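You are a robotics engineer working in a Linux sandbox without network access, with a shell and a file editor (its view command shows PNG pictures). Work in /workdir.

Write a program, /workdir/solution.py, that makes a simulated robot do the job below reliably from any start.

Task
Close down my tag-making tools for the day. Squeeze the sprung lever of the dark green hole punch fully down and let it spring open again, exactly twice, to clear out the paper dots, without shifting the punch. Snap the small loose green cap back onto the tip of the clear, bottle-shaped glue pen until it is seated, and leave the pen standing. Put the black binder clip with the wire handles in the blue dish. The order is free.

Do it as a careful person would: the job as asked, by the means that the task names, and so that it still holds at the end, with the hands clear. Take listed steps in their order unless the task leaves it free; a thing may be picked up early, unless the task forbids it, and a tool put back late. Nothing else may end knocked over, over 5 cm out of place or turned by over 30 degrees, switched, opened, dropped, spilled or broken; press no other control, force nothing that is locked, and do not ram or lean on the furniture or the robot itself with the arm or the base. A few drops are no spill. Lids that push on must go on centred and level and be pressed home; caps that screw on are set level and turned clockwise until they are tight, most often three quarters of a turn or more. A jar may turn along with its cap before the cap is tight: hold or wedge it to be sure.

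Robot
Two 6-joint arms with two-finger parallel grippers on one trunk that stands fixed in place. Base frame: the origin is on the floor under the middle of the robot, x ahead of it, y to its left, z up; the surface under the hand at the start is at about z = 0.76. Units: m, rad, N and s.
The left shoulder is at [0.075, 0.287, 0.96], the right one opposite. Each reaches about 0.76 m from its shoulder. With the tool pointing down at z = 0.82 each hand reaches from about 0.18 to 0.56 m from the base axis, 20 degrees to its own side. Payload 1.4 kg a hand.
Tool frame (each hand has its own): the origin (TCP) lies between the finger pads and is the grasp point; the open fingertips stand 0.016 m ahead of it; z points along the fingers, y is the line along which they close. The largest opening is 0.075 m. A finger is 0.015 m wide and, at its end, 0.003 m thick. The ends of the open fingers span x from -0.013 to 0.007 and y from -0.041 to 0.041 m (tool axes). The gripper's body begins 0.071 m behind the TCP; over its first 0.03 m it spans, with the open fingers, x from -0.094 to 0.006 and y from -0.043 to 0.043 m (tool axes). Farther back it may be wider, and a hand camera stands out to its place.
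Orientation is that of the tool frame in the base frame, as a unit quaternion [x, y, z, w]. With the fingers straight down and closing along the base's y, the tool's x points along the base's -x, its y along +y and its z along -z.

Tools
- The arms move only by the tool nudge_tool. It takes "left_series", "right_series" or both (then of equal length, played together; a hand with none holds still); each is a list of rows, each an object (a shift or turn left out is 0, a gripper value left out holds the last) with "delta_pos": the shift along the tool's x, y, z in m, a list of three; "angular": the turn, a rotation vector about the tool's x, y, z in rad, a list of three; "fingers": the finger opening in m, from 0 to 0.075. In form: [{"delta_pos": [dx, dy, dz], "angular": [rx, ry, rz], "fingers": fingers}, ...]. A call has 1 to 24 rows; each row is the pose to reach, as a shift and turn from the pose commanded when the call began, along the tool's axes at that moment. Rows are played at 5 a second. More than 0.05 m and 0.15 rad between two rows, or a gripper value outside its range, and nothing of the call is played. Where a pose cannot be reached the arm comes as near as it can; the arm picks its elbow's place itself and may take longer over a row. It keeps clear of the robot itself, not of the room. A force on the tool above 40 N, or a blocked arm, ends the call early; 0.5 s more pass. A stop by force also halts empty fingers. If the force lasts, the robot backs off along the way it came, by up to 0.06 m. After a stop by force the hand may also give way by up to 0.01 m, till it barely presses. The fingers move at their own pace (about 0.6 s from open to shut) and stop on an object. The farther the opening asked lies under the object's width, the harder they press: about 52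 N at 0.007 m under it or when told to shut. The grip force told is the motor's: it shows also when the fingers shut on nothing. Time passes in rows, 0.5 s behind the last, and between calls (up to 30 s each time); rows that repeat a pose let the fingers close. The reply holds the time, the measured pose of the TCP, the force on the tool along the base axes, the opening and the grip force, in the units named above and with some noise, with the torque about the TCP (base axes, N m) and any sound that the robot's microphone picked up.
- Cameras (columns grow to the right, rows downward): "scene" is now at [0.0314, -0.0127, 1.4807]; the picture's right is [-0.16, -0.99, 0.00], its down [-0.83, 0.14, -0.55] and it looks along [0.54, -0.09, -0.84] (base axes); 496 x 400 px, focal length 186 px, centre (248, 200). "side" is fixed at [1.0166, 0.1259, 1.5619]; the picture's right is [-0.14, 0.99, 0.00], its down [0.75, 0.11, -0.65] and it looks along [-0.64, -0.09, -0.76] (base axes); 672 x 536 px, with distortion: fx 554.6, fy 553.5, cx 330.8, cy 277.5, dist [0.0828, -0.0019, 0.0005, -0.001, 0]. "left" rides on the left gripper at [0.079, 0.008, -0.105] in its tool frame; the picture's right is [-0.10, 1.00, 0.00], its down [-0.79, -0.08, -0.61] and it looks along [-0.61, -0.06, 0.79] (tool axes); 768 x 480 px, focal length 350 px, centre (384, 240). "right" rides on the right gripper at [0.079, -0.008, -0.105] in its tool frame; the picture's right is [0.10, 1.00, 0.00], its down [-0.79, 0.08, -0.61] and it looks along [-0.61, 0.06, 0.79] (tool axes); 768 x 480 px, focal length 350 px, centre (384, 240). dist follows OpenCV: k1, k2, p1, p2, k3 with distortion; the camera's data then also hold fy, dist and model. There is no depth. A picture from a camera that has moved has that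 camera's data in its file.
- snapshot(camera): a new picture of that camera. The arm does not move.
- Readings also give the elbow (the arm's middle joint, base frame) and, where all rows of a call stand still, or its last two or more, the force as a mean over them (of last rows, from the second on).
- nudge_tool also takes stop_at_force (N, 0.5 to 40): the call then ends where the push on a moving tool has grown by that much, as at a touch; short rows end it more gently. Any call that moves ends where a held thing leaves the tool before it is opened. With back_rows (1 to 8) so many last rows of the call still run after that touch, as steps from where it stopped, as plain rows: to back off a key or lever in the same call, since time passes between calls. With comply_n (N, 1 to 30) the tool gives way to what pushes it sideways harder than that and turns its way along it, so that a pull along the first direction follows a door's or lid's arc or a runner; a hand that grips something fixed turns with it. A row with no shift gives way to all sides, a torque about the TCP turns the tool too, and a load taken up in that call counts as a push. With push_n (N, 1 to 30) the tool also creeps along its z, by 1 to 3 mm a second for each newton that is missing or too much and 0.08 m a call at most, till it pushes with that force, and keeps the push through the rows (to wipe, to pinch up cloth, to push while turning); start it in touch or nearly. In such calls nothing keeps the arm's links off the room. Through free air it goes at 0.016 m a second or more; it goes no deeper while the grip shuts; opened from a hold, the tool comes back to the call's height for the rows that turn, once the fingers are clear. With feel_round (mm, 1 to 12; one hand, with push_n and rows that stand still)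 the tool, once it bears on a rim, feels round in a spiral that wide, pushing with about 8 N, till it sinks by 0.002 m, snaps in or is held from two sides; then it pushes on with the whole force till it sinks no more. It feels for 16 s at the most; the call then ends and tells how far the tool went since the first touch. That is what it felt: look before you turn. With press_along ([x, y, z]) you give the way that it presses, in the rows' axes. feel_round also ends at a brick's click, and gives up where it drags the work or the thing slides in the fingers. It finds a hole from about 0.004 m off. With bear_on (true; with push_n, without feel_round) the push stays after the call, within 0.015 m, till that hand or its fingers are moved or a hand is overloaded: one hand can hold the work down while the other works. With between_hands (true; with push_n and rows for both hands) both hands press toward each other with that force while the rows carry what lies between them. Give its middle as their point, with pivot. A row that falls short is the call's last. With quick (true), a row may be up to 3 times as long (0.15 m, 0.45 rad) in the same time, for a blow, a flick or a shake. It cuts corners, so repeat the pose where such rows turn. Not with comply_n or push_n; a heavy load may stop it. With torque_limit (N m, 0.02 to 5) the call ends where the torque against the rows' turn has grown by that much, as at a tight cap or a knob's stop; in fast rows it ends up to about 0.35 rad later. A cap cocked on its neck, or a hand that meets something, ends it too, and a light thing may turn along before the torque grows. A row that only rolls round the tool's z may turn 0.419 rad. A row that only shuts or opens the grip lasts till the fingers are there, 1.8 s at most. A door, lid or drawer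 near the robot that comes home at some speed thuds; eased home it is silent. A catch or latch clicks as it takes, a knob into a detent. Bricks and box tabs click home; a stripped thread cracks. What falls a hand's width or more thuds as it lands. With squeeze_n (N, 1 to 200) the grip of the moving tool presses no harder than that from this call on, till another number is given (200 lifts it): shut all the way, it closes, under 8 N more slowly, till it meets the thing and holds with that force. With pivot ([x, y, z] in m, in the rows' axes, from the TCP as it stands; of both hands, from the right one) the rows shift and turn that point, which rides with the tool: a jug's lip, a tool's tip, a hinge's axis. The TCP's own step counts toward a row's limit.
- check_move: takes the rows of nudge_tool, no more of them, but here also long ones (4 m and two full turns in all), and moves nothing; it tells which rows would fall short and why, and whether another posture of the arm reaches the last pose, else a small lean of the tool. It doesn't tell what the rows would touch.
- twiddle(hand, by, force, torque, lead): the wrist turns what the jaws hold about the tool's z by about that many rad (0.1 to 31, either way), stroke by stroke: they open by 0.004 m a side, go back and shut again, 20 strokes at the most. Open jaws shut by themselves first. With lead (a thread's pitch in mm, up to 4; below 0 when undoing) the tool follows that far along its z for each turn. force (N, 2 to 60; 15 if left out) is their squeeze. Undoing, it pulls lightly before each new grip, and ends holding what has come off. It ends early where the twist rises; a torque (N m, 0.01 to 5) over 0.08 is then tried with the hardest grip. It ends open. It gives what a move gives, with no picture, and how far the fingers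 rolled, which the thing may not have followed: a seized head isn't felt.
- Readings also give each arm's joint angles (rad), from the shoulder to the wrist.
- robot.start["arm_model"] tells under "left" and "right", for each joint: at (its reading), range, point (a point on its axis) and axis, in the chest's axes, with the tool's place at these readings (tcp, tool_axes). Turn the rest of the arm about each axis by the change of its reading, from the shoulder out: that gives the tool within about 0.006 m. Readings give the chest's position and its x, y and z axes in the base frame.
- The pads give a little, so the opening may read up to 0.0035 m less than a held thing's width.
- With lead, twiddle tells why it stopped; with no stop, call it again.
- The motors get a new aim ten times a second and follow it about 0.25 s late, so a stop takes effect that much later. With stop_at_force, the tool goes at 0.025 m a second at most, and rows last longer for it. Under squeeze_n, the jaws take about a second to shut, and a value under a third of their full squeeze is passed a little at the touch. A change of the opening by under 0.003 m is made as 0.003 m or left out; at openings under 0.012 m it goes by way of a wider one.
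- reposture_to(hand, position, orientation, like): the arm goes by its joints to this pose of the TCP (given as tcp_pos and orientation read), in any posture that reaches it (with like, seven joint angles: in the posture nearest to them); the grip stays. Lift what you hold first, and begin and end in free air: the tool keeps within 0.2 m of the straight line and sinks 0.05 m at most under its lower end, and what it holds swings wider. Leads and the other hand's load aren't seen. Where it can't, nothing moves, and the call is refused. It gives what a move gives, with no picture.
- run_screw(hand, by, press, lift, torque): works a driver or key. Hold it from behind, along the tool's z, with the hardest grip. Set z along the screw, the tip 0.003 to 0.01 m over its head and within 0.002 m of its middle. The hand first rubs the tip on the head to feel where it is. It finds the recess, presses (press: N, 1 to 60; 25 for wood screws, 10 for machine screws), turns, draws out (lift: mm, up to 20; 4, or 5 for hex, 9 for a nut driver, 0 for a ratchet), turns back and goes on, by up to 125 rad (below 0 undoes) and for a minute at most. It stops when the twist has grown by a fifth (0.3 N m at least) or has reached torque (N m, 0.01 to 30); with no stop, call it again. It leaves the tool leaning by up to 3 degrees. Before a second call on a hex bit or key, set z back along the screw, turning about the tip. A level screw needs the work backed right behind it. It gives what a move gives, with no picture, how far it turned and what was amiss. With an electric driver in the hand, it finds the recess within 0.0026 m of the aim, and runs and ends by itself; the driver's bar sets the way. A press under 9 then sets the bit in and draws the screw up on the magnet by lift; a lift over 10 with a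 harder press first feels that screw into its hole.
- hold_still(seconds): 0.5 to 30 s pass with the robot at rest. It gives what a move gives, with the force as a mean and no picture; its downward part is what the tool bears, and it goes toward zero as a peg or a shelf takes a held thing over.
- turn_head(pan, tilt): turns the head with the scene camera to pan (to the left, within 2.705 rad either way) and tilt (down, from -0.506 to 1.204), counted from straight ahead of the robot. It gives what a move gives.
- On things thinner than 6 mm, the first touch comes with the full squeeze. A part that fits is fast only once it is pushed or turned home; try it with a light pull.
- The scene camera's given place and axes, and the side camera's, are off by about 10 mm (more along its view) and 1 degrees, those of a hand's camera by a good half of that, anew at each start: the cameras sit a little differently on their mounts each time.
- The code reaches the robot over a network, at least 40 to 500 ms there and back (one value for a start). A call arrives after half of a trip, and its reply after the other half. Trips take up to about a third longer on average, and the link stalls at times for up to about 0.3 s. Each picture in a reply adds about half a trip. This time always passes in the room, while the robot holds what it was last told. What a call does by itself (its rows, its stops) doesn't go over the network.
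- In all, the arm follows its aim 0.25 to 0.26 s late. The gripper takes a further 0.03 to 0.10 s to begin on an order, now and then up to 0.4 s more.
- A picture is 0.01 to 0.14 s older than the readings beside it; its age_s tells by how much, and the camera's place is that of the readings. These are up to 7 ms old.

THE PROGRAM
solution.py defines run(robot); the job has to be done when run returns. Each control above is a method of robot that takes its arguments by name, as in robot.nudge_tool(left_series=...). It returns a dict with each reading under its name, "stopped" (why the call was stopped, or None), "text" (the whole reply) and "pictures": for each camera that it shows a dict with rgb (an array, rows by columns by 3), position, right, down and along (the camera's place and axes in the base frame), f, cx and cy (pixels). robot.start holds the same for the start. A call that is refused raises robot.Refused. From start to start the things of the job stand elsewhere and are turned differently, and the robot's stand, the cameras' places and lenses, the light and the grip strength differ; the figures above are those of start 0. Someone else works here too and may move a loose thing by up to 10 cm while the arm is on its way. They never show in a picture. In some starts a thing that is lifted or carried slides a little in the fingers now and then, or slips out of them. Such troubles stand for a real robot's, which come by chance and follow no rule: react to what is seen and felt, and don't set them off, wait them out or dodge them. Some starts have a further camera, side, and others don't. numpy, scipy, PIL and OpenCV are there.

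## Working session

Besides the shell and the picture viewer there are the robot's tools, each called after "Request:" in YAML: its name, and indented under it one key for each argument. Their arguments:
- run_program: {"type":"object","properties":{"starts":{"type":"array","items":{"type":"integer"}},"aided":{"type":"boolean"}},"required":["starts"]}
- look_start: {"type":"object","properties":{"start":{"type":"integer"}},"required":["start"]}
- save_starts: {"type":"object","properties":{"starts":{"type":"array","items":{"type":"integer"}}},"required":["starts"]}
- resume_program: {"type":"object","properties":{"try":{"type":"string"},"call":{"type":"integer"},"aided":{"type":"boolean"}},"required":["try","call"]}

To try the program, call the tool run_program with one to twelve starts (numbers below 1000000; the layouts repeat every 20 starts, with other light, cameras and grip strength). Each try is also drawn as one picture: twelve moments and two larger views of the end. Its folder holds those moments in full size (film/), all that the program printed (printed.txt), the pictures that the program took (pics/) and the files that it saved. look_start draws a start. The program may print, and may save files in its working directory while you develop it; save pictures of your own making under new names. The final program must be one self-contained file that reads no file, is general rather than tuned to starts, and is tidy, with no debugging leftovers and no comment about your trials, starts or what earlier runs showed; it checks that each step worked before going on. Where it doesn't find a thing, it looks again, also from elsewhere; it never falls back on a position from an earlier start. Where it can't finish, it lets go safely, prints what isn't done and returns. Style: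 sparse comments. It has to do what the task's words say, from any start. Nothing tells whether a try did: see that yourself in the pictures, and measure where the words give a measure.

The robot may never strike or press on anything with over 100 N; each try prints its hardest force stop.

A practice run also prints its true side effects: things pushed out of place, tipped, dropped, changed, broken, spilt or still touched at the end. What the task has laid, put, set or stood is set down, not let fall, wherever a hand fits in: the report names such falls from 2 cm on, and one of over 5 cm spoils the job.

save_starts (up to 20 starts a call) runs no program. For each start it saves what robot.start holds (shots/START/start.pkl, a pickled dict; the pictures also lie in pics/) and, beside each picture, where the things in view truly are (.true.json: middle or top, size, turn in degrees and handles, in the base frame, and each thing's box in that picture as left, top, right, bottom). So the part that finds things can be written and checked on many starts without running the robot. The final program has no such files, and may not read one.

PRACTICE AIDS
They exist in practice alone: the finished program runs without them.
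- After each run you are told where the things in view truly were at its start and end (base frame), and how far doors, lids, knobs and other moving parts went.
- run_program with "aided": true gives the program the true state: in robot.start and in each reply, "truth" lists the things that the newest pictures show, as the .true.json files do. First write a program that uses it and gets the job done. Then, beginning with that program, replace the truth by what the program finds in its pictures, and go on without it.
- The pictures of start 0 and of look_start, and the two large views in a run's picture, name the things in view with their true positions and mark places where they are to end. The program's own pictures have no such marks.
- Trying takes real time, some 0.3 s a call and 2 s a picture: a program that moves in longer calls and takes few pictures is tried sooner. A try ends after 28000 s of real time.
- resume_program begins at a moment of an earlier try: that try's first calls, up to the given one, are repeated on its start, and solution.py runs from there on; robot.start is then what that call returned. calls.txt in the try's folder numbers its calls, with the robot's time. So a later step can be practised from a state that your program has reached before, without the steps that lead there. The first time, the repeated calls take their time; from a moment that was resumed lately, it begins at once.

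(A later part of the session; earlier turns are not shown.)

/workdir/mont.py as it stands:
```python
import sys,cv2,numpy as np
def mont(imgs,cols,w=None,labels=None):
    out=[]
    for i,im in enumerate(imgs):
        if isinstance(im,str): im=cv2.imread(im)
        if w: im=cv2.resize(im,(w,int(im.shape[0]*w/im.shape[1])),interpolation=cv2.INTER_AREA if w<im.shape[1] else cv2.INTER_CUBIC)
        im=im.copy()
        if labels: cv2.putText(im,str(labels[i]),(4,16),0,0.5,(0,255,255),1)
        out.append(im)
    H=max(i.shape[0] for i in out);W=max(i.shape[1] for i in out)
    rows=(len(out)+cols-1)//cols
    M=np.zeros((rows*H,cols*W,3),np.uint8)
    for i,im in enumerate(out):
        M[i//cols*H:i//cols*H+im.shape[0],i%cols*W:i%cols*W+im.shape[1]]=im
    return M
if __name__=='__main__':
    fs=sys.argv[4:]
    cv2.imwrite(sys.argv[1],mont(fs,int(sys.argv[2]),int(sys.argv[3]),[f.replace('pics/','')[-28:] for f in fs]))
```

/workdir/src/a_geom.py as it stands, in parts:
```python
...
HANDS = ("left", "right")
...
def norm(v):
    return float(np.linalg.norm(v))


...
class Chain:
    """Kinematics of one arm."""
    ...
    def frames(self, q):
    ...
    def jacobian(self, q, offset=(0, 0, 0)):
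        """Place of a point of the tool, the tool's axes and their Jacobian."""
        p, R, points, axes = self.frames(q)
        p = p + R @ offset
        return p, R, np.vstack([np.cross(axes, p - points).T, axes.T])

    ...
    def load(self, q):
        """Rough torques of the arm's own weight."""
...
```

```bash
cd /workdir && cat src/e_job.py
```

```text
# ---------------------------------------------------------------- the job

NAMES = {CAP: "cap", PEN: "glue pen", PUNCH: "hole punch", CLIP: "binder clip", DISH: "blue dish"}
# Upright cylinders round each thing: along its length, radius, height.
BULK = {CAP: [(0, 0.008, 0.02)], PEN: [(0, 0.019, 0.122)], DISH: [(0, 0.056, 0.034)],
        CLIP: [(0, 0.02, 0.018), (0.028, 0.014, 0.012)],
        PUNCH: [(-0.028, 0.033, 0.043), (0, 0.028, 0.053), (0.033, 0.03, 0.065)]}
# Where a hand looks from: heading towards the other arm, radius, height, lean, twist.
SWEEP = [(0.75, 0.27, 0.23, 0.0, 0.0), (1.0, 0.33, 0.2, 0.15, -0.45), (0.95, 0.46, 0.19, 0.45, 0.1),
         (0.6, 0.47, 0.19, 0.5, 0.5), (0.5, 0.36, 0.21, 0.15, 0.55), (0.3, 0.38, 0.22, 0.3, -0.1),
         (0.25, 0.5, 0.19, 0.5, -0.3), (-0.1, 0.47, 0.2, 0.4, 0.3)]
COLLAR = 0.1
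TRAVEL = np.radians(22)


class Moved(Trouble):
    """A thing is no longer where it was seen."""


def skin(parts):
    """Points on and in convex parts."""
    t = np.linspace(0, 1, 6)[:, None, None]
    pairs = [(part[i], part[j]) for part in parts for i, j in zip(*np.triu_indices(len(part), 1))]
    a, b = np.swapaxes(pairs, 0, 1)
    return (a + t * (b - a)).reshape(-1, 3)


class Job:
    def __init__(self, robot):
        self.rig = Rig(robot)
        self.arms = list(self.rig.arms.values())
        self.places = {}
        self.strokes = 0

    # ------------------------------------------------------------ looking

    def sweep(self, arm):
        self.rig.other(arm).park()
        views = []
        for inward, radius, height, lean, twist in SWEEP:
            heading = -arm.side * inward
            arm.travel(spot(arm.foot + radius * flat(heading), height), attitude(heading - arm.side * twist, lean), OPEN)
            views.append(self.rig.look(arm))
        return views

    def survey(self):
        survey = self.rig.survey
        for arm in self.arms:
            self.sweep(arm)
            survey.measure_tips(arm.hand, arm.read("width"))
        survey.polish()
        for view in survey.views:
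            self.rig.mask(view)
        note("links", [v.links for v in survey.views], [b.tips is not None for b in survey.bodies.values()])  #D
        for shape in NAMES:
            self.spot_in(shape, survey.views)

    def spot_in(self, shape, views):
        score, place = shape.find(views)
        note("find", NAMES[shape], round(score, 2), place)  #D
        if place is None:
            self.places.pop(shape, None)
            return False
        if shape is PEN:
            place = pen_axis(views, place)
        if shape is CLIP:
            about = place + np.r_[0.002 * flat(place[2])[:2], np.pi]
            place = CLIP.fit(views, max(place, about, key=lambda v: wire_strength(views, v)))
        self.places[shape] = place
        return True

    def view_of(self, arm, target, twist=0.0):
        """A picture of a place on the table, from above everything."""
        for slant, back in ((0.6, 0.3), (0.75, 0.33), (0.9, 0.38), (1.05, 0.46), (0.42, 0.3)):
            heading = arm.heading(target) + twist
            R = attitude(heading, slant - 0.37)
            p = spot(target) - back * (flat(heading) * np.sin(slant) - UP * np.cos(slant)) - R @ arm.body.lens
            p[2] = max(p[2], HIGH + 0.018)
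            if arm.reaches(p, R):
                break
        arm.travel(p, R)
        return self.rig.look(arm)

    def nearest(self, p):
        return min(self.arms, key=lambda arm: arm.distance(p))

    def take_up(self, arm):
        self.rig.other(arm).park()
        return arm

    def seek(self, shape, arm=None):
        """Looks for a thing round its last place, then all over the table."""
        last = self.places.get(shape)
        if last is not None:
            near = self.take_up(arm or self.nearest(last))
            views = [self.view_of(near, last[:2] + shift * flat(near.heading(last))[:2], twist)
                     for shift, twist in ((0, -0.6), (-0.06, 0), (0.04, 0.6))]
            if self.spot_in(shape, views):
                return
        views = []
        for one in [arm] if arm else self.arms:
            views += self.sweep(one)
            if self.spot_in(shape, views):
                return
        raise Trouble(f"the {NAMES[shape]} is nowhere to be seen")

    def place_of(self, shape):
        if shape not in self.places:
            self.seek(shape)
        return self.places[shape]

    def still_there(self, shape, view):
        """Checks a thing's place against a new picture."""
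        last = self.places[shape]
        place = shape.fit([view], last)
        score, seen = shape.judge([view], place)
        note("  check", NAMES[shape], round(score, 2), round(seen, 2), ((place - last) * 1000).round(1))  #D
        return seen > 0.3 and score > 0.85 * shape.enough and norm(place[:2] - last[:2]) < 0.004 + 0.03 * shape.span

    def confirm(self, shape, arm):
        """Makes sure of a thing's place from above, and finds it anew if it has been moved."""
        if shape not in self.places or not self.still_there(shape, self.view_of(arm, self.places[shape])):
            self.seek(shape, arm)
            return False
        return True

    def mind_pen(self, arm, p):
        if PEN in self.places and norm(self.places[PEN][:2] - p[:2]) < 0.24 and not self.confirm(PEN, arm):
            raise Moved("the glue pen was moved")

    # ------------------------------------------------------------ planning

    def room(self, arm, path, width, spare):
        """How near the hand comes to the table and to things other than the spared one."""
        parts = gripper(width)
        fingers, rest = skin(parts[:2]), skin(parts[2:])
        least = 1.0
        for q in path:
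            p, R, _ = arm.body.tool(q)
            points = p + np.vstack([rest, fingers]) @ R.T
            least = min(least, points[:len(rest), 2].min() - TABLE)
            for shape, place in self.places.items():
                near = points[:len(rest)] if shape is spare else points
                for along, radius, height in BULK[shape]:
                    out = np.linalg.norm(near[:, :2] - place[:2] - along * flat(place[2])[:2], axis=1) - radius
                    least = min(least, np.hypot(np.maximum(out, 0), np.maximum(near[:, 2] - TABLE - height, 0)).min())
        return least

    def stance(self, arm, options, width, spare, limit=np.inf):
        """Of (cost, p, R, ...) poses, the cheapest that the hand can come down to."""
        best = None
        for cost, p, R, *more in sorted(options, key=lambda option: option[0]):
            if cost >= limit:
                break
            q, miss = arm.joints(p, R, 0.06)
            if miss > 5e-4:
                continue
            cost += 0.6 * (not arm.reaches(p + 0.015 * flat(arm.heading(p)), R))
            room = self.room(arm, [q] + arm.ascent(q), width, spare)
            cost += 60 * max(0.025 - room, 0)
            if room > 0.005 and cost < limit:
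                best, limit = (cost, p, R, *more), cost
        return best

    @staticmethod
    def twists(arm, target, lean, point):
        """Poses of one lean that bring a point of the tool to the target."""
        for twist in (0, -0.3, 0.3, -0.6, 0.6, -0.9, 0.9, -1.25, 1.25):
            R = attitude(arm.heading(target) + twist, lean)
            yield 0.6 * abs(twist), target - R @ point, R

    # ------------------------------------------------------------ the cap

    def plan_cap(self):
        cap, pen = spot(self.place_of(CAP), 0.0042), spot(self.place_of(PEN), COLLAR + 0.0042)
        best = (np.inf, None, None)
        for lean in (0.42, 0.32, 0.52, 0.2, 0.62, 0.72):
            for arm in self.arms:
                cost = 2.5 * abs(lean - 0.4) + 2 * max(arm.distance(cap), arm.distance(pen))
                pick = self.stance(arm, self.twists(arm, cap, lean, TIP), 0.035, CAP, best[0] - cost)
                put = pick and self.stance(arm, self.twists(arm, pen, lean, TIP), 0.035, PEN, best[0] - cost - pick[0])
                if put:
                    best = (cost + pick[0] + put[0], arm, pick[2])
        if best[1] is None:
            raise Trouble("no hand can bring the cap to the pen")
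        note("plan cap", best[0], best[1].hand, best[2][:, 2])  #D
        return best[1:]

    def held_cap(self, arm, rim, axes):
        """Where the cap's rim is in the tool frame; None if the cap is not between the fingers."""
        view = self.rig.look(arm)
        p, R = arm.body.holder(view)
        patch = Patch(view, CAP, p + R @ rim, R @ axes)
        steps = np.c_[[0, 1, 0], axes[:, 2]]
        shift = climb(lambda v: patch.score(p + R @ (rim + steps @ v), R @ axes)[0], np.zeros(2), np.full(2, 0.002))
        score = patch.score(p + R @ (rim + steps @ shift), R @ axes)[0]
        note("  held", round(score, 2), (shift * 1000).round(1), arm.read("width"))  #D
        return rim + steps @ shift if score > 0.5 and arm.read("width") > 0.006 else None

    def pick_cap(self):
        arm, R = self.plan_cap()
        self.take_up(arm)
        self.mind_pen(arm, self.places[CAP])
        arm.travel(spot(self.places[CAP], 0.075) - R @ TIP, R, 0.035)
        views = []
        for height in (0.075, 0.03):
            arm.move(spot(self.places[CAP], height) - R @ TIP, R)
            views.append(self.rig.look(arm))
            if not self.still_there(CAP, views[-1]):
                self.seek(CAP)
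                raise Moved("the cap was moved")
        place = self.places[CAP] = CAP.fit(views, self.places[CAP])
        arm.settle(spot(place, 0.03), R, TIP, 0.0015)
        arm.move(spot(place, 0.007) - R @ TIP, R, pace=0.01)
        arm.settle(spot(place, 0.0042), R, TIP)
        arm.fingers(0.0)
        p, R = arm.pose()
        rim = R.T @ (spot(place) - p) * [1, 0, 1]
        rim = self.held_cap(arm, rim, R.T)
        if rim is None:
            arm.fingers(0.035)
            self.seek(CAP)
            raise Moved("the fingers missed the cap")
        arm.move(p + 0.03 * UP, R, pace=0.015)
        del self.places[CAP]
        return arm, rim, R.T

    def press_cap(self, arm, rim, R):
        """Lowers the cap over the nozzle and presses till it snaps."""
        axis, snaps = spot(self.places[PEN]), self.rig.snaps
        for height in (0.111, 0.106, 0.102):
            arm.settle(axis + height * UP, R, rim, 0.001, 3)
        q0, lead, trim = arm.q(), 0.5 * (arm.aim - arm.q()), np.zeros(6)
        J = arm.body.tool(q0, rim)[2]
        q0 = q0 + arm.correction(np.r_[axis + COLLAR * UP - arm.pose(rim)[0], 0, 0, 0], J)

        def lean_on(force):
            arm.glide([arm.bearing(q0, force, rim) + lead + trim])
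            off = arm.pose(rim)[0] - axis
            note("  press", round(force, 1), (off * 1000).round(1), arm.read("force"), round(arm.push(rim), 1), ((arm.q() - q0) * 1000).round(1))  #D
            if force < 17:
                trim[:] += 0.6 * arm.correction(np.r_[-off[:2], 0, 0, 0, 0], J)
            return off

        force = 0.0
        while self.rig.snaps == snaps and force < 30:
            force += 1.5 if force < 12 else 2.5
            off = lean_on(force)
            if norm(off[:2]) > 0.009 or off[2] < COLLAR - 0.008 - 0.0004 * force:
                break
        snapped = self.rig.snaps > snaps
        if snapped:
            force += 2
            lean_on(force)
        for easing in np.linspace(force, 0, int(force / 3) + 2)[1:]:
            lean_on(easing)
        return snapped

    def cap_pen(self):
        self.place_of(PEN)
        arm, rim, axes = self.pick_cap()
        for _ in range(3):
            pen = self.places[PEN]
            lean = np.arctan2(-axes[0, 2], -axes[2, 2])
            put = self.stance(arm, self.twists(arm, spot(pen, COLLAR), lean, rim), 0.035, PEN)
            if put is None:
                raise Trouble("the hand cannot bring the cap to the pen")
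            R = put[2]
            arm.travel(spot(pen, 0.145) - R @ rim, R)
            arm.move(spot(pen, 0.122) - R @ rim, R, pace=0.012)
            arm.settle(spot(pen, 0.119), R, rim, 0.001)
            rim = self.held_cap(arm, rim, axes)
            if rim is None:
                raise Trouble("the cap was lost")
            view = self.rig.survey.views[-1]
            note("  axis", ((pen_axis([view], pen) - pen) * 1000))  #D
            if self.still_there(PEN, view):
                break
            self.seek(PEN, arm)
        arm.settle(spot(pen, 0.117), R, rim)
        snapped = self.press_cap(arm, rim, R)
        arm.fingers(0.04)
        p, R = arm.pose()
        arm.move(p + 0.04 * UP, R, pace=0.012)
        self.rig.look(arm)
        arm.rise()
        if not snapped:
            raise Trouble("the cap did not snap on")

    # ------------------------------------------------------------ the clip

    def plan_clip(self, arm):
        clip = self.place_of(CLIP)
        options = []
        for heading in clip[2] + np.array([0, np.pi]):
            for skew in (0, -0.15, 0.15, -0.3, 0.3):
                for lean in (0.45, 0.35, 0.2, 0.05, -0.15, 0.55, 0.65, 0.75):
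                    R = attitude(heading + skew, lean)
                    target = spot(clip, 0.006) - 0.001 * flat(clip[2])
                    twist = abs(wrap(heading + skew - arm.heading(clip)))
                    options.append((3 * abs(skew) + abs(lean - 0.45) + 0.2 * twist, target - R @ TIP, R))
        return self.stance(arm, options, 0.055, CLIP)

    def plan_drop(self, arm, body, axes, lean):
        """A pose that holds the clip, lying at body and axes in the tool frame, on the dish's floor."""
        dish = spot(self.places[DISH])
        outline = body + np.vstack([CLIP.points, block(6, 12, 42, 7, 9)]) @ axes.T
        options = []
        for short in (0, 0.008, 0.016):
            for new in np.clip(lean + np.array([0, -0.15, 0.15, 0.3, 0.45, 0.6, 0.75]), -0.2, 0.82):
                for cost, p, R in self.twists(arm, dish - short * flat(arm.heading(dish)), new, body + axes @ (0.008, 0, 0)):
                    points = p + outline @ R.T - dish
                    floor = np.interp(np.linalg.norm(points[:, :2], axis=1), (0.022, 0.036, 0.046, 0.054), (0.004, 0.01, 0.021, 0.033))
                    options.append((cost + 1.5 * abs(new - lean) + 40 * short, p + UP * np.max(floor - points[:, 2]), R))
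        return self.stance(arm, options, 0.045, DISH)

    def stow_clip(self):
        arm = self.take_up(self.nearest(self.place_of(DISH)))
        pick = self.plan_clip(arm)
        if pick is None:
            raise Trouble("the clip is out of reach")
        _, p, R = pick
        note("plan clip", pick[0], R[:, 2])  #D
        self.mind_pen(arm, p)
        arm.travel(p + 0.07 * UP, R, 0.055)
        for height in (0.07, 0.03):
            arm.move(p + height * UP, R)
            if not self.still_there(CLIP, self.rig.look(arm)):
                self.seek(CLIP)
                raise Moved("the clip was moved")
        arm.settle(p + 0.03 * UP, R, (0, 0, 0), 0.002)
        arm.move(p + 0.003 * UP, R, pace=0.01)
        arm.settle(p, R, (0, 0, 0), 0.001)
        width = arm.fingers(0.0)
        note("  clip width", width)  #D
        if not 0.026 < width < 0.036:
            arm.fingers(0.055)
            self.seek(CLIP)
            raise Moved("the fingers missed the clip")
        p, R = arm.pose()
        clip = self.places.pop(CLIP)
        body = R.T @ (spot(clip) - p) * [1, 0, 1]
        heading = np.arctan2(-R[0, 1], R[1, 1])
        axes = R.T @ turn(UP * (heading + np.pi * (np.cos(heading - clip[2]) < 0)))
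        arm.move(p + 0.03 * UP, R, pace=0.015)
        drop = self.plan_drop(arm, body, axes, np.arctan2(-R[2, 0], -R[2, 2]))
        if drop is None:
            raise Trouble("the dish is out of reach")
        _, p, R = drop
        note("plan drop", drop[0], R[:, 2], p - spot(self.places[DISH]))  #D
        arm.travel(p + 0.06 * UP, R)
        self.still_there(DISH, self.rig.look(arm))
        arm.move(p + 0.004 * UP, R, pace=0.012)
        arm.settle(p, R, (0, 0, 0), 0.0015, 3)
        note("  clip width", arm.read("width"))  #D
        self.rig.look(arm)
        arm.fingers(0.045)
        arm.move(p + 0.05 * UP, R, pace=0.015)
        self.rig.look(arm)
        arm.rise()

    # ------------------------------------------------------------ the punch

    def paddle(self, angle):
        """The point of the lever that the fingers press, with the lever turned down by this angle."""
        p, R = Shape.pose(self.places[PUNCH])
        return p + R @ ([-0.036, 0, 0.034] + turn([0, angle, 0]) @ [0.076, 0, 0.026])

    def lever_angle(self, arm):
        p, R = Shape.pose(self.places[PUNCH])
        x, _, z = R.T @ (arm.pose(TIP)[0] - p) - [-0.036, 0, 0.034]
        return np.arctan2(0.026, 0.076) - np.arctan2(z, x)

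    def plan_punch(self):
        self.place_of(PUNCH)
        target, best = self.paddle(TRAVEL), None
        for arm in sorted(self.arms, key=lambda arm: arm.distance(target)):
            options = [(cost + 2 * abs(lean - 0.3) + 3 * arm.distance(target), p, R, arm)
                       for lean in (0.3, 0.15, 0.45, 0.6) for cost, p, R in self.twists(arm, target, lean, TIP)]
            best = self.stance(arm, options, 0.0, PUNCH, best[0] if best else np.inf) or best
        if best is None:
            raise Trouble("the punch is out of reach")
        note("plan punch", best[0], best[3].hand, best[2][:, 2])  #D
        return best[3], best[2]

    def stroke(self, arm, R):
        """Presses the lever to its stop and lets it up again."""
        def aim(angle, force):
            return arm.bearing(arm.body.joints(self.paddle(angle) - R @ TIP, R, arm.q())[0], force, TIP)

        arm.move(self.paddle(0) + 0.008 * UP - R @ TIP, R, pace=0.012)
        arm.settle(self.paddle(0) + 0.003 * UP, R, TIP, 0.0012)
        angle, force, stopped = 0.0, 0.0, None
        for _ in range(24):
            stopped = arm.glide([aim(min(angle + 0.035, TRAVEL + 0.02), force + (2.5 if force < 24 else 1.5))])
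            if stopped:
                break
            angle, force = self.lever_angle(arm), arm.push(TIP)
            note("  lever", np.degrees(angle).round(1), round(force, 1), arm.read("force"), ((arm.pose(TIP)[0] - self.paddle(angle)) * 1000).round(1))  #D
            deep = angle > TRAVEL + 0.02
            if max(force, arm.read("force")[2]) > (32 if deep else 36) or (deep and force < 8):
                break
        down = angle > TRAVEL - 0.025 and force > 8
        self.strokes += down
        shares = [] if stopped else [0.8, 0.6, 0.4, 0.2, 0]
        arm.glide([aim(share * min(angle, TRAVEL), share * 0.75 * force) for share in shares] + [aim(-0.05, 0)], 0.012)
        arm.move(self.paddle(0) + 0.05 * UP - R @ TIP, R, pace=0.015)
        return down

    def work_punch(self):
        arm, R = self.plan_punch()
        self.take_up(arm)
        self.mind_pen(arm, self.places[PUNCH])
        arm.travel(self.paddle(0) + 0.05 * UP - R @ TIP, R, 0.0)
        while True:
            if not self.still_there(PUNCH, self.rig.look(arm)):
                self.seek(PUNCH, arm)
                raise Moved("the punch was moved")
            if self.strokes == 2:
                return arm.rise()
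            if not self.stroke(arm, R):
                raise Trouble("the lever did not go fully down")


def run(robot):
    job = Job(robot)
    job.survey()
    for step in (job.cap_pen, job.stow_clip, job.work_punch):
        for _ in range(4):
            try:
                step()
                break
            except Moved as trouble:
                note("MOVED", trouble)
            except Trouble as trouble:
                note("TROUBLE", trouble)
                print(trouble)
                break
    for arm in job.arms:
        arm.park()
```

```bash
cd /workdir && cat dev/rec.py; echo ------; cat sumry.py; echo ------; cat show.py; echo -----; cat dev/t12.py; echo ----; cat dev/lib.py; echo; echo -----; cat dev/truth.py; ls runs runs/010_start6 dev
```

```text
# ---- development wrapper
import pickle as _pk, time as _time, traceback as _tb
np.set_printoptions(precision=4, suppress=True, linewidth=200)
_LOG = []
def note(*a):
    with open('notes.txt', 'a') as f: print(f'[{len(_LOG)-1}]', *a, file=f)
def extra(r): return [x for x in r['text'].split('\n') if not x.startswith(('t:', 'left_', 'right_', 'chest', 'head', 'left joints', 'right joints', 'taken', 'stops so far'))]
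class _Rec:
    def __init__(s, r): s.r = r; s.start = r.start; s.Refused = r.Refused; _LOG.append(('start', {}, r.start))
    def __getattr__(s, n):
        def f(**kw):
            r = getattr(s.r, n)(**kw); _LOG.append((n, kw, r))
            if extra(r): note('REPLY', extra(r))
            return r
        return f
_run = run
def run(robot):
    try: _run(_Rec(robot))
    except Exception: note(_tb.format_exc()); print('CRASH', _tb.format_exc()[-300:])
    finally: _pk.dump(_LOG, open('log.pkl', 'wb'))
------
import sys,glob,re
for d in sorted(glob.glob(f'runs/{sys.argv[1]}_start*'),key=lambda d:int(d.split('start')[1])):
    L=open(d+'/notes.txt').read().splitlines();o=[]
    for i,l in enumerate(L):
        n,t=(l.split('] ',1)+[''])[:2] if l.startswith('[') else ('',l)
        t=re.sub(r'\s+',' ',t.strip());n=n[1:]
        if t.startswith(('settle','press','lever','axis')) : continue
        if t.startswith('links'):
            k=eval(t[6:].split(']')[0]+']');t=f'minlink {min(k)} '+('' if 'False' not in t else 'NOTIPS')
        elif t.startswith('find'): t=t.split('[')[0].replace('find ','f:').replace('glue ','').replace('hole ','').replace('binder ','').replace('blue ','')
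        elif t.startswith('check'):
            m=re.match(r'check (.*?) ([\d.]+) ([\d.]+) \[(.*)\]',t);v=[float(x) for x in m[4].split()]
            if float(m[2])>0.62 and max(abs(v[0]),abs(v[1]))<2.5: continue
            t=f'@{n} '+t
        elif t.startswith('plan'): t=t.split('[')[0][:14]+(' R' if 'right' in t else '')
        elif 'snap' in t and 'REPLY' in t: t='snap@'+L[i+1].split()[2]
        elif t=="REPLY ['heard: thud']" and 'lever' in L[i+1]: t='thud@'+'/'.join(L[i+1].split()[2:4])
        else: t=f'@{n} '+t
        o.append(t.strip()[:200])
    print(d.split('/')[1],'|'.join(o))
------
# show.py cols width run:call[:x:y:half] ...
import sys,pickle,cv2,numpy as np
from mont import mont
ims=[];lab=[];C={}
for a in sys.argv[3:]:
    r,n,*c=a.split(':')
    if r not in C: C={r:pickle.load(open(f'runs/{r}/log.pkl','rb'))}
    for k in n.split(','):
        k=int(k)
        while C[r][k][0]!='snapshot': k+=1
        im=list(C[r][k][2]['pictures'].values())[0]['rgb'][...,::-1]
        if c:
            x,y,h=map(int,c);im=cv2.copyMakeBorder(im,300,300,300,300,0)[y+300-h:y+300+h,x+300-h:x+300+h]
        ims.append(im[::-1,::-1]);lab.append(f'{r[4:]} {k}')
cv2.imwrite('v/a.png',mont(ims,int(sys.argv[1]),int(sys.argv[2]),lab))
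-----
from lib import *
class Fake:
    def __init__(s,st): s.start=st
def replay(run,keep=None):
    L,P=pics(run);rig=Rig(Fake(L[0][2]))
    for n,(pic,h,q,last,i) in enumerate(P):
        if keep and n not in keep: continue
        rig.state=last;rig.call=lambda *a,**k:{'pictures':{h:pic}}
        v=rig.look(rig.arms[h]);v.call=i
    rig.call=None
    return rig
def overlay(v,shape,place,size=200):
    p=Patch(v,shape,*shape.pose(place));b,a=p.draw(*shape.pose(place))
    M=np.c_[np.eye(2),-p.corner]*p.zoom*size/128
    im=cv2.warpAffine(v.rgb[...,::-1].copy(),M,(size,size),flags=cv2.INTER_CUBIC)
    pm=cv2.resize(np.dstack([(1-p.clear).reshape(128,128)*200,p.paint.reshape(128,128)*255,0*b]).astype(np.uint8),(size,size))
    cs,_=cv2.findContours((cv2.resize(b,(size,size))>127).astype(np.uint8),cv2.RETR_LIST,cv2.CHAIN_APPROX_NONE)
    for x in(im,pm): cv2.drawContours(x,cs,-1,(0,0,255),1)
    return np.hstack([im[::-1,::-1],pm[::-1,::-1]]),p.score(*shape.pose(place))
if __name__=='__main__':
  for s in(0,20,15):
    rig=replay(f'003_start{s}',set(range(0,52,3)));S=rig.survey
    for h in HANDS: S.measure_tips(h,0.075)
    S.polish();print([v.links for v in S.views])
    ims=[];lab=[]
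    for name,sh in dict(cap=CAP,lying=LYING_CAP,pen=PEN,punch=PUNCH,clip=CLIP,dish=DISH).items():
        t=time.time();sc,pl=sh.find(S.views);print(s,name,round(sc,2),pl,round(time.time()-t,1))
        if pl is None or name=='lying': continue
        if name=='pen': print(pen_axis(S.views,pl))
        if name=='clip': print(wire_strength(S.views,pl),wire_strength(S.views,pl+[0,0,np.pi]))
        vs=[v for v in S.views if v.sees(spot(pl),10)]
        vs=[vs[int(i)] for i in np.linspace(0,len(vs)-1,6)]
        for v in vs:
            im,sc=overlay(v,sh,pl,150);ims.append(im);lab.append('%.2f %.2f'%sc)
    cv2.imwrite(f'v/o{s}.png',mont(ims,6,None,lab))
  cv2.imwrite('v/b.png',mont([np.where(v.clear[...,None]>0,v.rgb[...,::-1],v.rgb[...,::-1]//2+np.array([120,0,0],np.uint8)) for v in S.views[::3]],3,600))
----
import sys,glob,pickle,time,os
sys.path.insert(0,'/workdir');os.chdir('/workdir')
exec(compile(''.join(open(f).read() for f in sorted(glob.glob('src/*.py'))),'all.py','exec'))
_LOG=[]
note=print
from mont import mont
np.set_printoptions(precision=3,suppress=True,linewidth=200)
def pics(run):
    L=pickle.load(open(f'runs/{run}/log.pkl','rb'));last=None;out=[]
    for i,l in enumerate(L):
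        n,kw,r=l[:3]
        if 'left_tcp_pos' in r: last=r
        if n=='snapshot' and kw['camera'] in HANDS:
            h=kw['camera'];out.append((r['pictures'][h],h,np.array(last[h+'_joint angles'])[[0,1,3,4,5,6]],last,i))
    return L,out
def ortho(v,o,ax,ay,x0,x1,y0,y1,res=0.0001,grid=0.005):
    """picture resampled on the plane o+x*ax+y*ay, y upward"""
    xs=np.arange(x0,x1,res);ys=np.arange(y1,y0,-res)
    P=np.array(o)+xs[None,:,None]*ax+ys[:,None,None]*ay
    uv=v.project(P).astype(np.float32)
    im=cv2.remap(v.rgb[...,::-1].copy(),uv[...,0],uv[...,1],cv2.INTER_CUBIC)
    im=(255*(im/255.)**0.7).astype(np.uint8);ov=im.copy()
    for x in np.arange(np.ceil(x0/grid),x1/grid): cv2.line(ov,(int((x*grid-x0)/res),0),(int((x*grid-x0)/res),len(ys)),(0,0,255) if x==0 else (255,255,0),1)
    for y in np.arange(np.ceil(y0/grid),y1/grid): cv2.line(ov,(0,int((y1-y*grid)/res)),(len(xs),int((y1-y*grid)/res)),(0,0,255) if y==0 else (255,255,0),1)
    return cv2.addWeighted(im,0.6,ov,0.4,0)
def tri(vs,uvs):
    A=np.zeros((3,3));b=np.zeros(3)
    for v,uv in zip(vs,uvs):
        d=v.rays(uv);d/=norm(d);M=np.eye(3)-np.outer(d,d);A+=M;b+=M@v.c
    return np.linalg.solve(A,b)

-----
import json,glob,numpy as np
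NAMES={'pen':'glue pen','cap':'cap of the glue pen','clip':'binder clip','dish':'blue sorting dish','punch':'one-hole punch','lever':'punch lever'}
def truth(s):
    T={}
    for f in glob.glob(f'/workdir/shots/{s}/pics/*.true.json'):
        for t in json.load(open(f))['things']: T[t['name']]=t
    return T
dev:
ba.py
ba2.py
base.py
ctl.py
err0.py
exp1.py
exp2.py
exp3.py
exp4.py
exp5.py
exp6.py
kfit.py
lib.py
o1
o2
plane.py
reach.py
rec.py
stiff.py
stiff2.py
t1.py
t10.py
t11.py
t12.py
t2.py
t3.py
t4.py
t5.py
t6.py
t7.py
t8.py
t9.py
tips.py
truth.py

runs:
002_start0
003_start0
003_start15
003_start20
004_start0
005_start0
007_start0
008_start0
009_start0
010_start1
010_start2
010_start3
010_start4
010_start5
010_start6
010_start7
010_start8

runs/010_start6:
calls.txt
film
film.png
log.pkl
notes.txt
pics
printed.txt
solution.py
```

```bash
cd /workdir && cat runs/010_start6/printed.txt | tail -30; grep -v "settle\|press\|lever" runs/010_start6/notes.txt; sed -n 100,120p runs/010_start6/calls.txt | cut -c1-260
```

```text
the left arm was stopped on its way
[34] links [4, 12, 5, 8, 12, 13, 6, 5, 6, 9, 7, 11, 13, 8, 5, 4] [True, True]
[34] find cap 0.8 [ 0.3961 -0.0089  0.    ]
[34] find glue pen 0.83 [0.3278 0.0167 0.    ]
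[34] find hole punch 0.85 [ 0.2383 -0.1777  5.4883]
[34] find binder clip 0.79 [0.3545 0.1291 6.796 ]
[34] find blue dish 0.94 [0.6328 0.2251 0.    ]
[34] plan cap 2.2423609723778473 left [ 0.2316 -0.2129 -0.9492]
[37]   check glue pen 0.81 1.0 [-0.1 -0.5  0. ]
[41]   check cap 0.92 1.0 [0.  0.2 0. ]
[43]   check cap 0.92 1.0 [ 0.1 -0.1  0. ]
[50]   held 0.99 [-0.1  1.8] 0.0117
[58]   held 0.98 [0.1 0.2] 0.0117
[58]   axis [-1.5   0.75  0.  ]
[58]   check glue pen 0.8 1.0 [-0.1 -1.1  0. ]
[71] REPLY ['heard: snap']
[80] plan clip 0.31650613045669124 [ 0.2921  0.1797 -0.9394]
[82]   check glue pen 0.77 1.0 [ 0.6 -1.6  0. ]
[86]   check binder clip 0.86 1.0 [ -1.2  -0.1 -44.1]
[88]   check binder clip 0.0 1.0 [0. 0. 0.]
[95] find binder clip 0.79 [0.324  0.0788 3.2925]
[95] MOVED the clip was moved
[95] plan clip 2.7335424504339327 [-0.1351 -0.0639 -0.9888]
[97]   check glue pen 0.76 1.0 [ 0.1 -0.8  0. ]
[101]   check binder clip 0.82 1.0 [ 0.5 -0.8 41.7]
[103]   check binder clip 0.83 1.0 [ 0.3 -0.6 35. ]
[107]   clip width 0.031
[108] plan drop 0.8999999999999999 [ 0.4293 -0.0561 -0.9014] [-0.0004  0.0001  0.0467]
[111] REPLY ['stops so far: 1, the hardest at 40 N', 'stopped in row 5 (left hand): the force on the tool passed its limit at 40 N (the readings are from after the stop); the commanded pose is now the measured one']
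[111] TROUBLE the left arm was stopped on its way
[111] plan punch 0.684184277863558 right [ 0.2711  0.1176 -0.9553]
[112] REPLY ['stops so far: 2, the hardest at 40 N', 'stopped in row 2 (left hand): the force on the tool passed its limit at 40 N (the readings are from after the stop); the commanded pose is now the measured one']
[113] REPLY ['stops so far: 2, the hardest at 40 N']
[114] REPLY ['stops so far: 2, the hardest at 40 N']
[115]   check glue pen 0.77 1.0 [-0.7 -0.6  0. ]
[116] REPLY ['stops so far: 2, the hardest at 40 N']
[117] REPLY ['stops so far: 2, the hardest at 40 N']
[118]   check hole punch 0.86 1.0 [-0.3  0.  90.7]
[119] REPLY ['stops so far: 2, the hardest at 40 N']
[120] REPLY ['stops so far: 2, the hardest at 40 N']
[121] REPLY ['stops so far: 2, the hardest at 40 N']
[122] REPLY ['stops so far: 2, the hardest at 40 N']
[123] REPLY ['stops so far: 2, the hardest at 40 N']
[124] REPLY ['stops so far: 2, the hardest at 40 N']
[125] REPLY ['stops so far: 2, the hardest at 40 N']
[126] REPLY ['stops so far: 2, the hardest at 40 N']
[127] REPLY ['stops so far: 2, the hardest at 40 N']
[128] REPLY ['stops so far: 2, the hardest at 40 N']
[129] REPLY ['stops so far: 2, the hardest at 40 N']
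[130] REPLY ['stops so far: 2, the hardest at 40 N']
[131] REPLY ['heard: thud', 'stops so far: 2, the hardest at 40 N']
[132] REPLY ['stops so far: 2, the hardest at 40 N']
[133] REPLY ['stops so far: 2, the hardest at 40 N']
[134] REPLY ['stops so far: 2, the hardest at 40 N']
[135] REPLY ['stops so far: 2, the hardest at 40 N']
[136] REPLY ['stops so far: 2, the hardest at 40 N']
[137]   check hole punch 0.87 1.0 [ 0.1  0.2 88.6]
[138] REPLY ['stops so far: 2, the hardest at 40 N']
[139] REPLY ['stops so far: 2, the hardest at 40 N']
[140] REPLY ['stops so far: 2, the hardest at 40 N']
[141] REPLY ['stops so far: 2, the hardest at 40 N']
[142] REPLY ['stops so far: 2, the hardest at 40 N']
[143] REPLY ['stops so far: 2, the hardest at 40 N']
[144] REPLY ['stops so far: 2, the hardest at 40 N']
[145] REPLY ['stops so far: 2, the hardest at 40 N']
[146] REPLY ['stops so far: 2, the hardest at 40 N']
[147] REPLY ['stops so far: 2, the hardest at 40 N']
[148] REPLY ['stops so far: 2, the hardest at 40 N']
[149] REPLY ['heard: thud', 'stops so far: 2, the hardest at 40 N']
[150] REPLY ['stops so far: 2, the hardest at 40 N']
[151] REPLY ['stops so far: 2, the hardest at 40 N']
[152] REPLY ['stops so far: 2, the hardest at 40 N']
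[153] REPLY ['stops so far: 2, the hardest at 40 N']
[154]   check hole punch 0.86 1.0 [ 0.3  0.1 96.8]
[155] REPLY ['stops so far: 2, the hardest at 40 N']
[156] REPLY ['stops so far: 2, the hardest at 40 N']
100 160.9 s nudge_tool
101 160.9 s snapshot
102 162.8 s nudge_tool
103 162.8 s snapshot
104 164.8 s nudge_tool
105 166.3 s nudge_tool
106 167.3 s nudge_tool
107 168.9 s nudge_tool
108 170.5 s nudge_tool
109 174.0 s nudge_tool
110 177.1 s nudge_tool
111 178.5 s nudge_tool
112 179.6 s nudge_tool
113 183.2 s nudge_tool
114 187.4 s nudge_tool
115 187.5 s snapshot
116 189.9 s nudge_tool
117 191.3 s nudge_tool
118 191.3 s snapshot
119 193.9 s nudge_tool
120 194.8 s nudge_tool
```

```bash
cd /workdir && sed -i "s/'stops so far'))\]/'stops so far'))]/" dev/rec.py && grep -n "stops so far" dev/rec.py | cut -c1-50; cat > dev/t13.py <<'E'
from lib import *
L=pickle.load(open('runs/010_start6/log.pkl','rb'))
for i in range(106,115):
    n,kw,r=L[i]
    print(i,n,len(kw.get('left_series',[])),np.round(r['left_tcp_pos'],3),np.round(r['left_joint angles'],2),np.round(r['left_force'],1),r['left_width'],Rotation.from_quat(r['left_orientation']).as_matrix()[:,2],r['stopped'])
print(np.array(L[0][2]['arm_model']['left']['range']))
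for row in L[110][1]['left_series']: print(np.round(row['delta_pos'],3),np.round(row['angular'],2))
print(L[110][2]['text'])
for row in L[111][1]['left_series']: print(np.round(row['delta_pos'],3),np.round(row['angular'],2))
E
cd dev && python3 t13.py
```

```text
9:def extra(r): return [x for x in r['text'].split
106 nudge_tool 2 [0.341 0.066 0.782] [0.54 0.68 0.   1.76 0.7  1.43 0.92] [-2.2  0.7  1.6] 0.0546 [-0.08  -0.119 -0.99 ] None
107 nudge_tool 4 [0.34  0.066 0.782] [0.54 0.68 0.   1.76 0.71 1.43 0.92] [-1.9  1.1  0. ] 0.031 [-0.082 -0.118 -0.99 ] None
108 nudge_tool 5 [0.34  0.067 0.811] [0.53 0.62 0.   1.73 0.81 1.43 0.92] [-2.2  1.3 -3.6] 0.031 [-0.087 -0.113 -0.99 ] None
109 nudge_tool 6 [0.341 0.068 0.931] [0.53 0.48 0.   1.45 1.24 1.43 0.92] [-0.6 -0.4 -2.1] 0.031 [-0.092 -0.11  -0.99 ] None
110 nudge_tool 12 [0.637 0.216 0.943] [ 0.14  1.06  0.    0.42  1.08  1.56 -0.03] [-4.2  0.2 -0.7] 0.031 [ 0.535 -0.092 -0.84 ] None
111 nudge_tool 6 [0.618 0.218 0.837] [ 0.14  1.23  0.    0.46  1.08  1.56 -0.03] [-0.7  0.2 -2.9] 0.031 [ 0.35  -0.066 -0.935] stopped in row 5 (left hand): the force on the tool passed its limit at 40 N (the readings are from after the stop); the commanded pose is now the measured one
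112 nudge_tool 9 [0.601 0.22  0.813] [ 0.14  1.25  0.    0.52  1.1   1.56 -0.03] [ 1.1 -0.6 -2.7] 0.031 [ 0.273 -0.056 -0.96 ] stopped in row 2 (left hand): the force on the tool passed its limit at 40 N (the readings are from after the stop); the commanded pose is now the measured one
113 nudge_tool 15 [0.264 0.492 0.992] [-0.76  0.    0.    1.76  1.17  1.54 -0.05] [2.6 2.9 4.2] 0.075 [ 0.17   0.124 -0.978] None
114 nudge_tool 0 [0.263 0.49  0.99 ] [-0.76  0.    0.    1.77  1.17  1.54 -0.05] [1.6 2.5 0.9] 0.075 [ 0.164  0.118 -0.979] None
[[-2.583  3.019]
 [-1.536  2.059]
 [ 0.     0.   ]
 [ 0.035  3.054]
 [-1.536  1.536]
 [ 0.035  3.107]
 [-2.059  2.059]]
[-0.029 -0.008 -0.003] [ 0.03 -0.04  0.06]
[-0.058 -0.015 -0.005] [ 0.06 -0.09  0.12]
[-0.088 -0.019 -0.007] [ 0.08 -0.14  0.17]
[-0.119 -0.02  -0.01 ] [ 0.1  -0.2   0.23]
[-0.149 -0.02  -0.012] [ 0.11 -0.25  0.28]
[-0.18  -0.017 -0.015] [ 0.11 -0.31  0.34]
[-0.21  -0.012 -0.018] [ 0.11 -0.37  0.39]
[-0.24  -0.005 -0.021] [ 0.1  -0.43  0.44]
[-0.269  0.004 -0.024] [ 0.08 -0.49  0.49]
[-0.298  0.016 -0.028] [ 0.06 -0.55  0.54]
[-0.325  0.029 -0.031] [ 0.03 -0.61  0.58]
[-0.325  0.029 -0.031] [ 0.03 -0.61  0.58]
t: 177.1
left_tcp_pos: [0.6372, 0.2159, 0.9428]
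left_orientation: [0.085, 0.955, -0.023, 0.282]
left_force: [-4.2, 0.2, -0.7]
left_torque: [-0.08, -0.04, 0.0]
left_width: 0.031
left_grasp_force: 53.2
left_joint angles: [0.143, 1.065, 0.0, 0.422, 1.082, 1.559, -0.028]
left_elbow: [0.308, 0.264, 1.0879]
right_tcp_pos: [0.2536, -0.489, 0.9909]
right_orientation: [0.364, 0.929, -0.029, 0.064]
right_force: [0.7, -0.9, 0.8]
right_torque: [0.01, -0.01, 0.03]
right_width: 0.075
right_grasp_force: 0.0
right_joint angles: [-0.768, 0.031, 0.0, 1.735, 1.234, 1.576, -0.021]
right_elbow: [0.08, -0.32, 1.2239]
left joints allow a turn about the tool's z of: [2.094, -2.094]
chest position: [0.0001, 0.0, 0.9601]
chest axes: [[1.0, 0.0, 0.0], [0.0, 1.0, 0.0], [0.0, 0.0, 1.0]]
head pan, tilt: [-0.222, 1.065]
[ 0.007 -0.003  0.022] [ 0.01  0.01 -0.  ]
[ 0.006 -0.003  0.031] [ 0.01  0.01 -0.  ]
[ 0.006 -0.003  0.039] [ 0.01  0.01 -0.  ]
[ 0.006 -0.003  0.046] [ 0.01 -0.   -0.  ]
[ 0.008 -0.003  0.052] [ 0.01 -0.01 -0.  ]
[ 0.008 -0.003  0.052] [ 0.01 -0.01 -0.  ]
```

View /workdir/runs/010_start6/film.png

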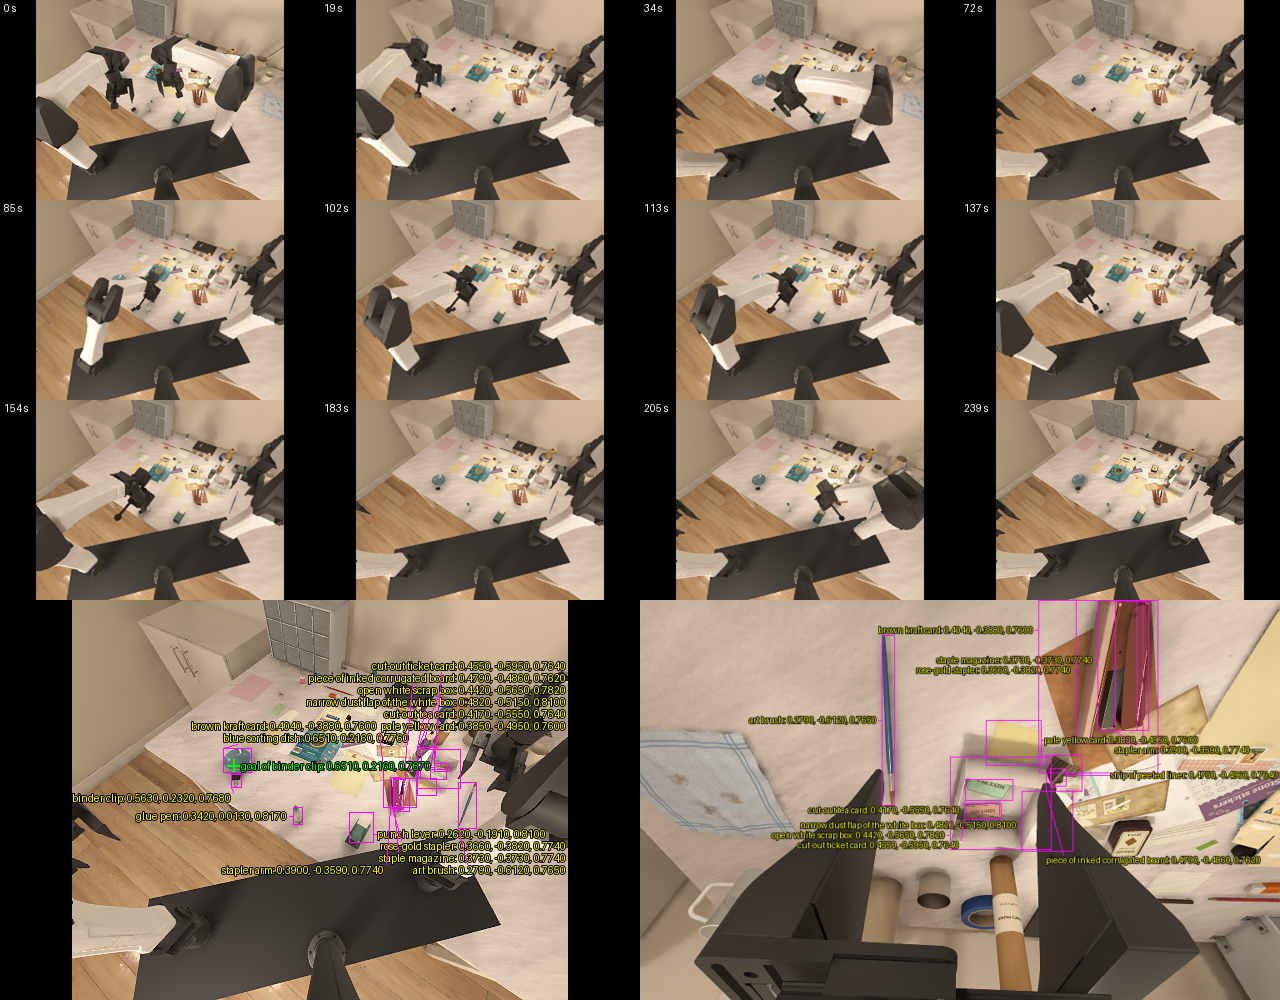

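```bash
cd /workdir && sed -n 9p dev/rec.py; cat > dev/t13.py <<'E'
from lib import *
L=pickle.load(open('runs/010_start6/log.pkl','rb'))
st=L[0][2];ch=Chain(st['arm_model']['left'],np.array(st['chest position']))
print(ch.points,ch.tcp)
for e in (0.04,0.1,0.2,0.3,0.35,0.42,0.5,0.6,0.7,0.9,1.2):
    q=np.array([0.14,1.06,e,1.08,1.56,-0.03]);p,R,J=ch.jacobian(q)
    pts=ch.frames(q)[2]
    print(e,np.round(np.linalg.svd(np.linalg.inv(J.T)[:3])[1],1),round(norm(pts[3]-pts[1]),4))
print(L[111][2]['text']);print(L[112][2]['text'])
import glob
for d in sorted(glob.glob('runs/010_start*'))+['runs/009_start0']:
    L=pickle.load(open(d+'/log.pkl','rb'))
    out=[]
    for i,(n,kw,r) in enumerate(L):
        if n=='nudge_tool':
            for h in HANDS:
                if h+'_series' in kw and r[h+'_joint angles'][3]<0.65: out.append((i,h[0],round(r[h+'_joint angles'][3],2),round(norm(r[h+'_force']))))
    print(d,out[:14],len(out))
E
cd dev && python3 t13.py
```

```text
def extra(r): return [x for x in r['text'].split('\n') if not x.startswith(('t:', 'left_', 'right_', 'chest', 'head', 'left joints', 'right joints', 'taken', 'stops so far'))]
[[0.06  0.3   0.919]
 [0.077 0.29  0.96 ]
 [0.138 0.253 1.214]
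 [0.353 0.122 1.226]
 [0.388 0.101 1.153]
 [0.354 0.121 1.117]] [0.311 0.12  0.986]
0.04 [47.5  2.8  2.8] 0.5137
0.1 [67.9  2.8  2.7] 0.515
0.2 [237.2   2.7   2.7] 0.5161
0.3 [158.4   2.7   2.7] 0.516
0.35 [86.4  2.7  2.7] 0.5155
0.42 [52.8  2.8  2.7] 0.5142
0.5 [36.6  2.8  2.7] 0.5119
0.6 [26.5  2.8  2.7] 0.5079
0.7 [20.8  2.8  2.7] 0.5027
0.9 [14.7  2.9  2.8] 0.4884
1.2 [10.3  3.1  3.1] 0.4579
t: 178.5
left_tcp_pos: [0.6175, 0.2181, 0.8366]
left_orientation: [0.085, 0.98, -0.018, 0.18]
left_force: [-0.7, 0.2, -2.9]
left_torque: [0.03, 0.04, 0.02]
left_width: 0.031
left_grasp_force: 52.6
left_joint angles: [0.143, 1.23, 0.0, 0.464, 1.084, 1.555, -0.028]
left_elbow: [0.326, 0.2609, 1.048]
right_tcp_pos: [0.2537, -0.4888, 0.9908]
right_orientation: [0.363, 0.929, -0.029, 0.064]
right_force: [-1.1, 0.1, 0.5]
right_torque: [-0.04, 0.01, 0.04]
right_width: 0.075
right_grasp_force: 0.0
right_joint angles: [-0.766, 0.031, 0.0, 1.735, 1.234, 1.574, -0.021]
right_elbow: [0.0811, -0.3202, 1.224]
left joints allow a turn about the tool's z of: [2.094, -2.094]
chest position: [0.0001, 0.0, 0.9601]
chest axes: [[1.0, 0.0, 0.0], [0.0, 1.0, 0.0], [0.0, 0.0, 1.0]]
head pan, tilt: [-0.222, 1.065]
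stops so far: 1, the hardest at 40 N
stopped in row 5 (left hand): the force on the tool passed its limit at 40 N (the readings are from after the stop); the commanded pose is now the measured one
t: 179.6
left_tcp_pos: [0.6009, 0.2201, 0.8128]
left_orientation: [0.086, 0.986, -0.016, 0.14]
left_force: [1.1, -0.6, -2.7]
left_torque: [-0.01, 0.11, 0.02]
left_width: 0.031
left_grasp_force: 53.0
left_joint angles: [0.145, 1.248, 0.0, 0.517, 1.096, 1.557, -0.028]
left_elbow: [0.3281, 0.2608, 1.0441]
right_tcp_pos: [0.2538, -0.4888, 0.9908]
right_orientation: [0.363, 0.929, -0.029, 0.064]
right_force: [-1.4, 0.6, 1.2]
right_torque: [0.0, -0.02, -0.02]
right_width: 0.075
right_grasp_force: 0.1
right_joint angles: [-0.766, 0.031, 0.0, 1.735, 1.234, 1.574, -0.021]
right_elbow: [0.0811, -0.3202, 1.224]
left joints allow a turn about the tool's z of: [2.094, -2.094]
chest position: [0.0001, 0.0, 0.9601]
chest axes: [[1.0, 0.0, 0.0], [0.0, 1.0, 0.0], [0.0, 0.0, 1.0]]
head pan, tilt: [-0.222, 1.065]
stops so far: 2, the hardest at 40 N
stopped in row 2 (left hand): the force on the tool passed its limit at 40 N (the readings are from after the stop); the commanded pose is now the measured one
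runs/010_start1 [] 0
runs/010_start2 [(112, 'l', 0.36, 3), (122, 'l', 0.3, 5), (123, 'l', 0.45, 7)] 3
runs/010_start3 [] 0
runs/010_start4 [(120, 'l', 0.59, 2), (140, 'l', 0.47, 2)] 2
runs/010_start5 [(114, 'l', 0.52, 4), (123, 'l', 0.49, 4)] 2
runs/010_start6 [(110, 'l', 0.42, 4), (111, 'l', 0.46, 3), (112, 'l', 0.52, 3)] 3
runs/010_start7 [(101, 'l', 0.46, 12), (102, 'l', 0.42, 7), (103, 'l', 0.31, 3), (105, 'l', 0.56, 15), (107, 'l', 0.59, 8), (108, 'l', 0.61, 2), (110, 'l', 0.63, 5), (111, 'l', 0.65, 2), (112, 'l', 0.63, 3), (113, 'l', 0.64, 10), (114, 'l', 0.64, 4), (115, 'l', 0.64, 1), (129, 'l', 0.35, 5), (130, 'l', 0.27, 3)] 15
runs/010_start8 [(146, 'l', 0.43, 11), (155, 'l', 0.44, 6), (156, 'l', 0.39, 15)] 3
runs/009_start0 [(107, 'l', 0.46, 7), (108, 'l', 0.32, 7), (110, 'l', 0.37, 5), (111, 'l', 0.45, 12), (112, 'l', 0.43, 7), (113, 'l', 0.42, 8), (115, 'l', 0.45, 6), (116, 'l', 0.4, 2), (118, 'l', 0.5, 3), (119, 'l', 0.43, 2)] 10
```

```bash
cd /workdir && for s in 1 3 4 5 6 7 8; do grep -m1 "axis" runs/010_start$s/notes.txt | tr '\n' ' '; echo -n " $s; "; done; grep -m1 axis runs/009_start0/notes.txt; A=""; for r in 009_start0 010_start1 010_start3 010_start4 010_start5 010_start6 010_start7 010_start8; do n=$(grep -m1 axis runs/$r/notes.txt | sed 's/\[\([0-9]*\)\].*/\1/'); A="$A $r:$n:360:300:180"; done; python3 show.py 4 360 $A
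```

```text
[64]   axis [1.   1.75 0.  ]  1; [60]   axis [ 0.   -0.25  0.  ]  3; [66]   axis [0. 0. 0.]  4; [56]   axis [0.25 1.   0.  ]  5; [58]   axis [-1.5   0.75  0.  ]  6; [59]   axis [ 1.  -0.5  0. ]  7; [54]   axis [ 5.  -2.5  0. ]  8; [62]   axis [ 1.   -1.25  0.  ]
```

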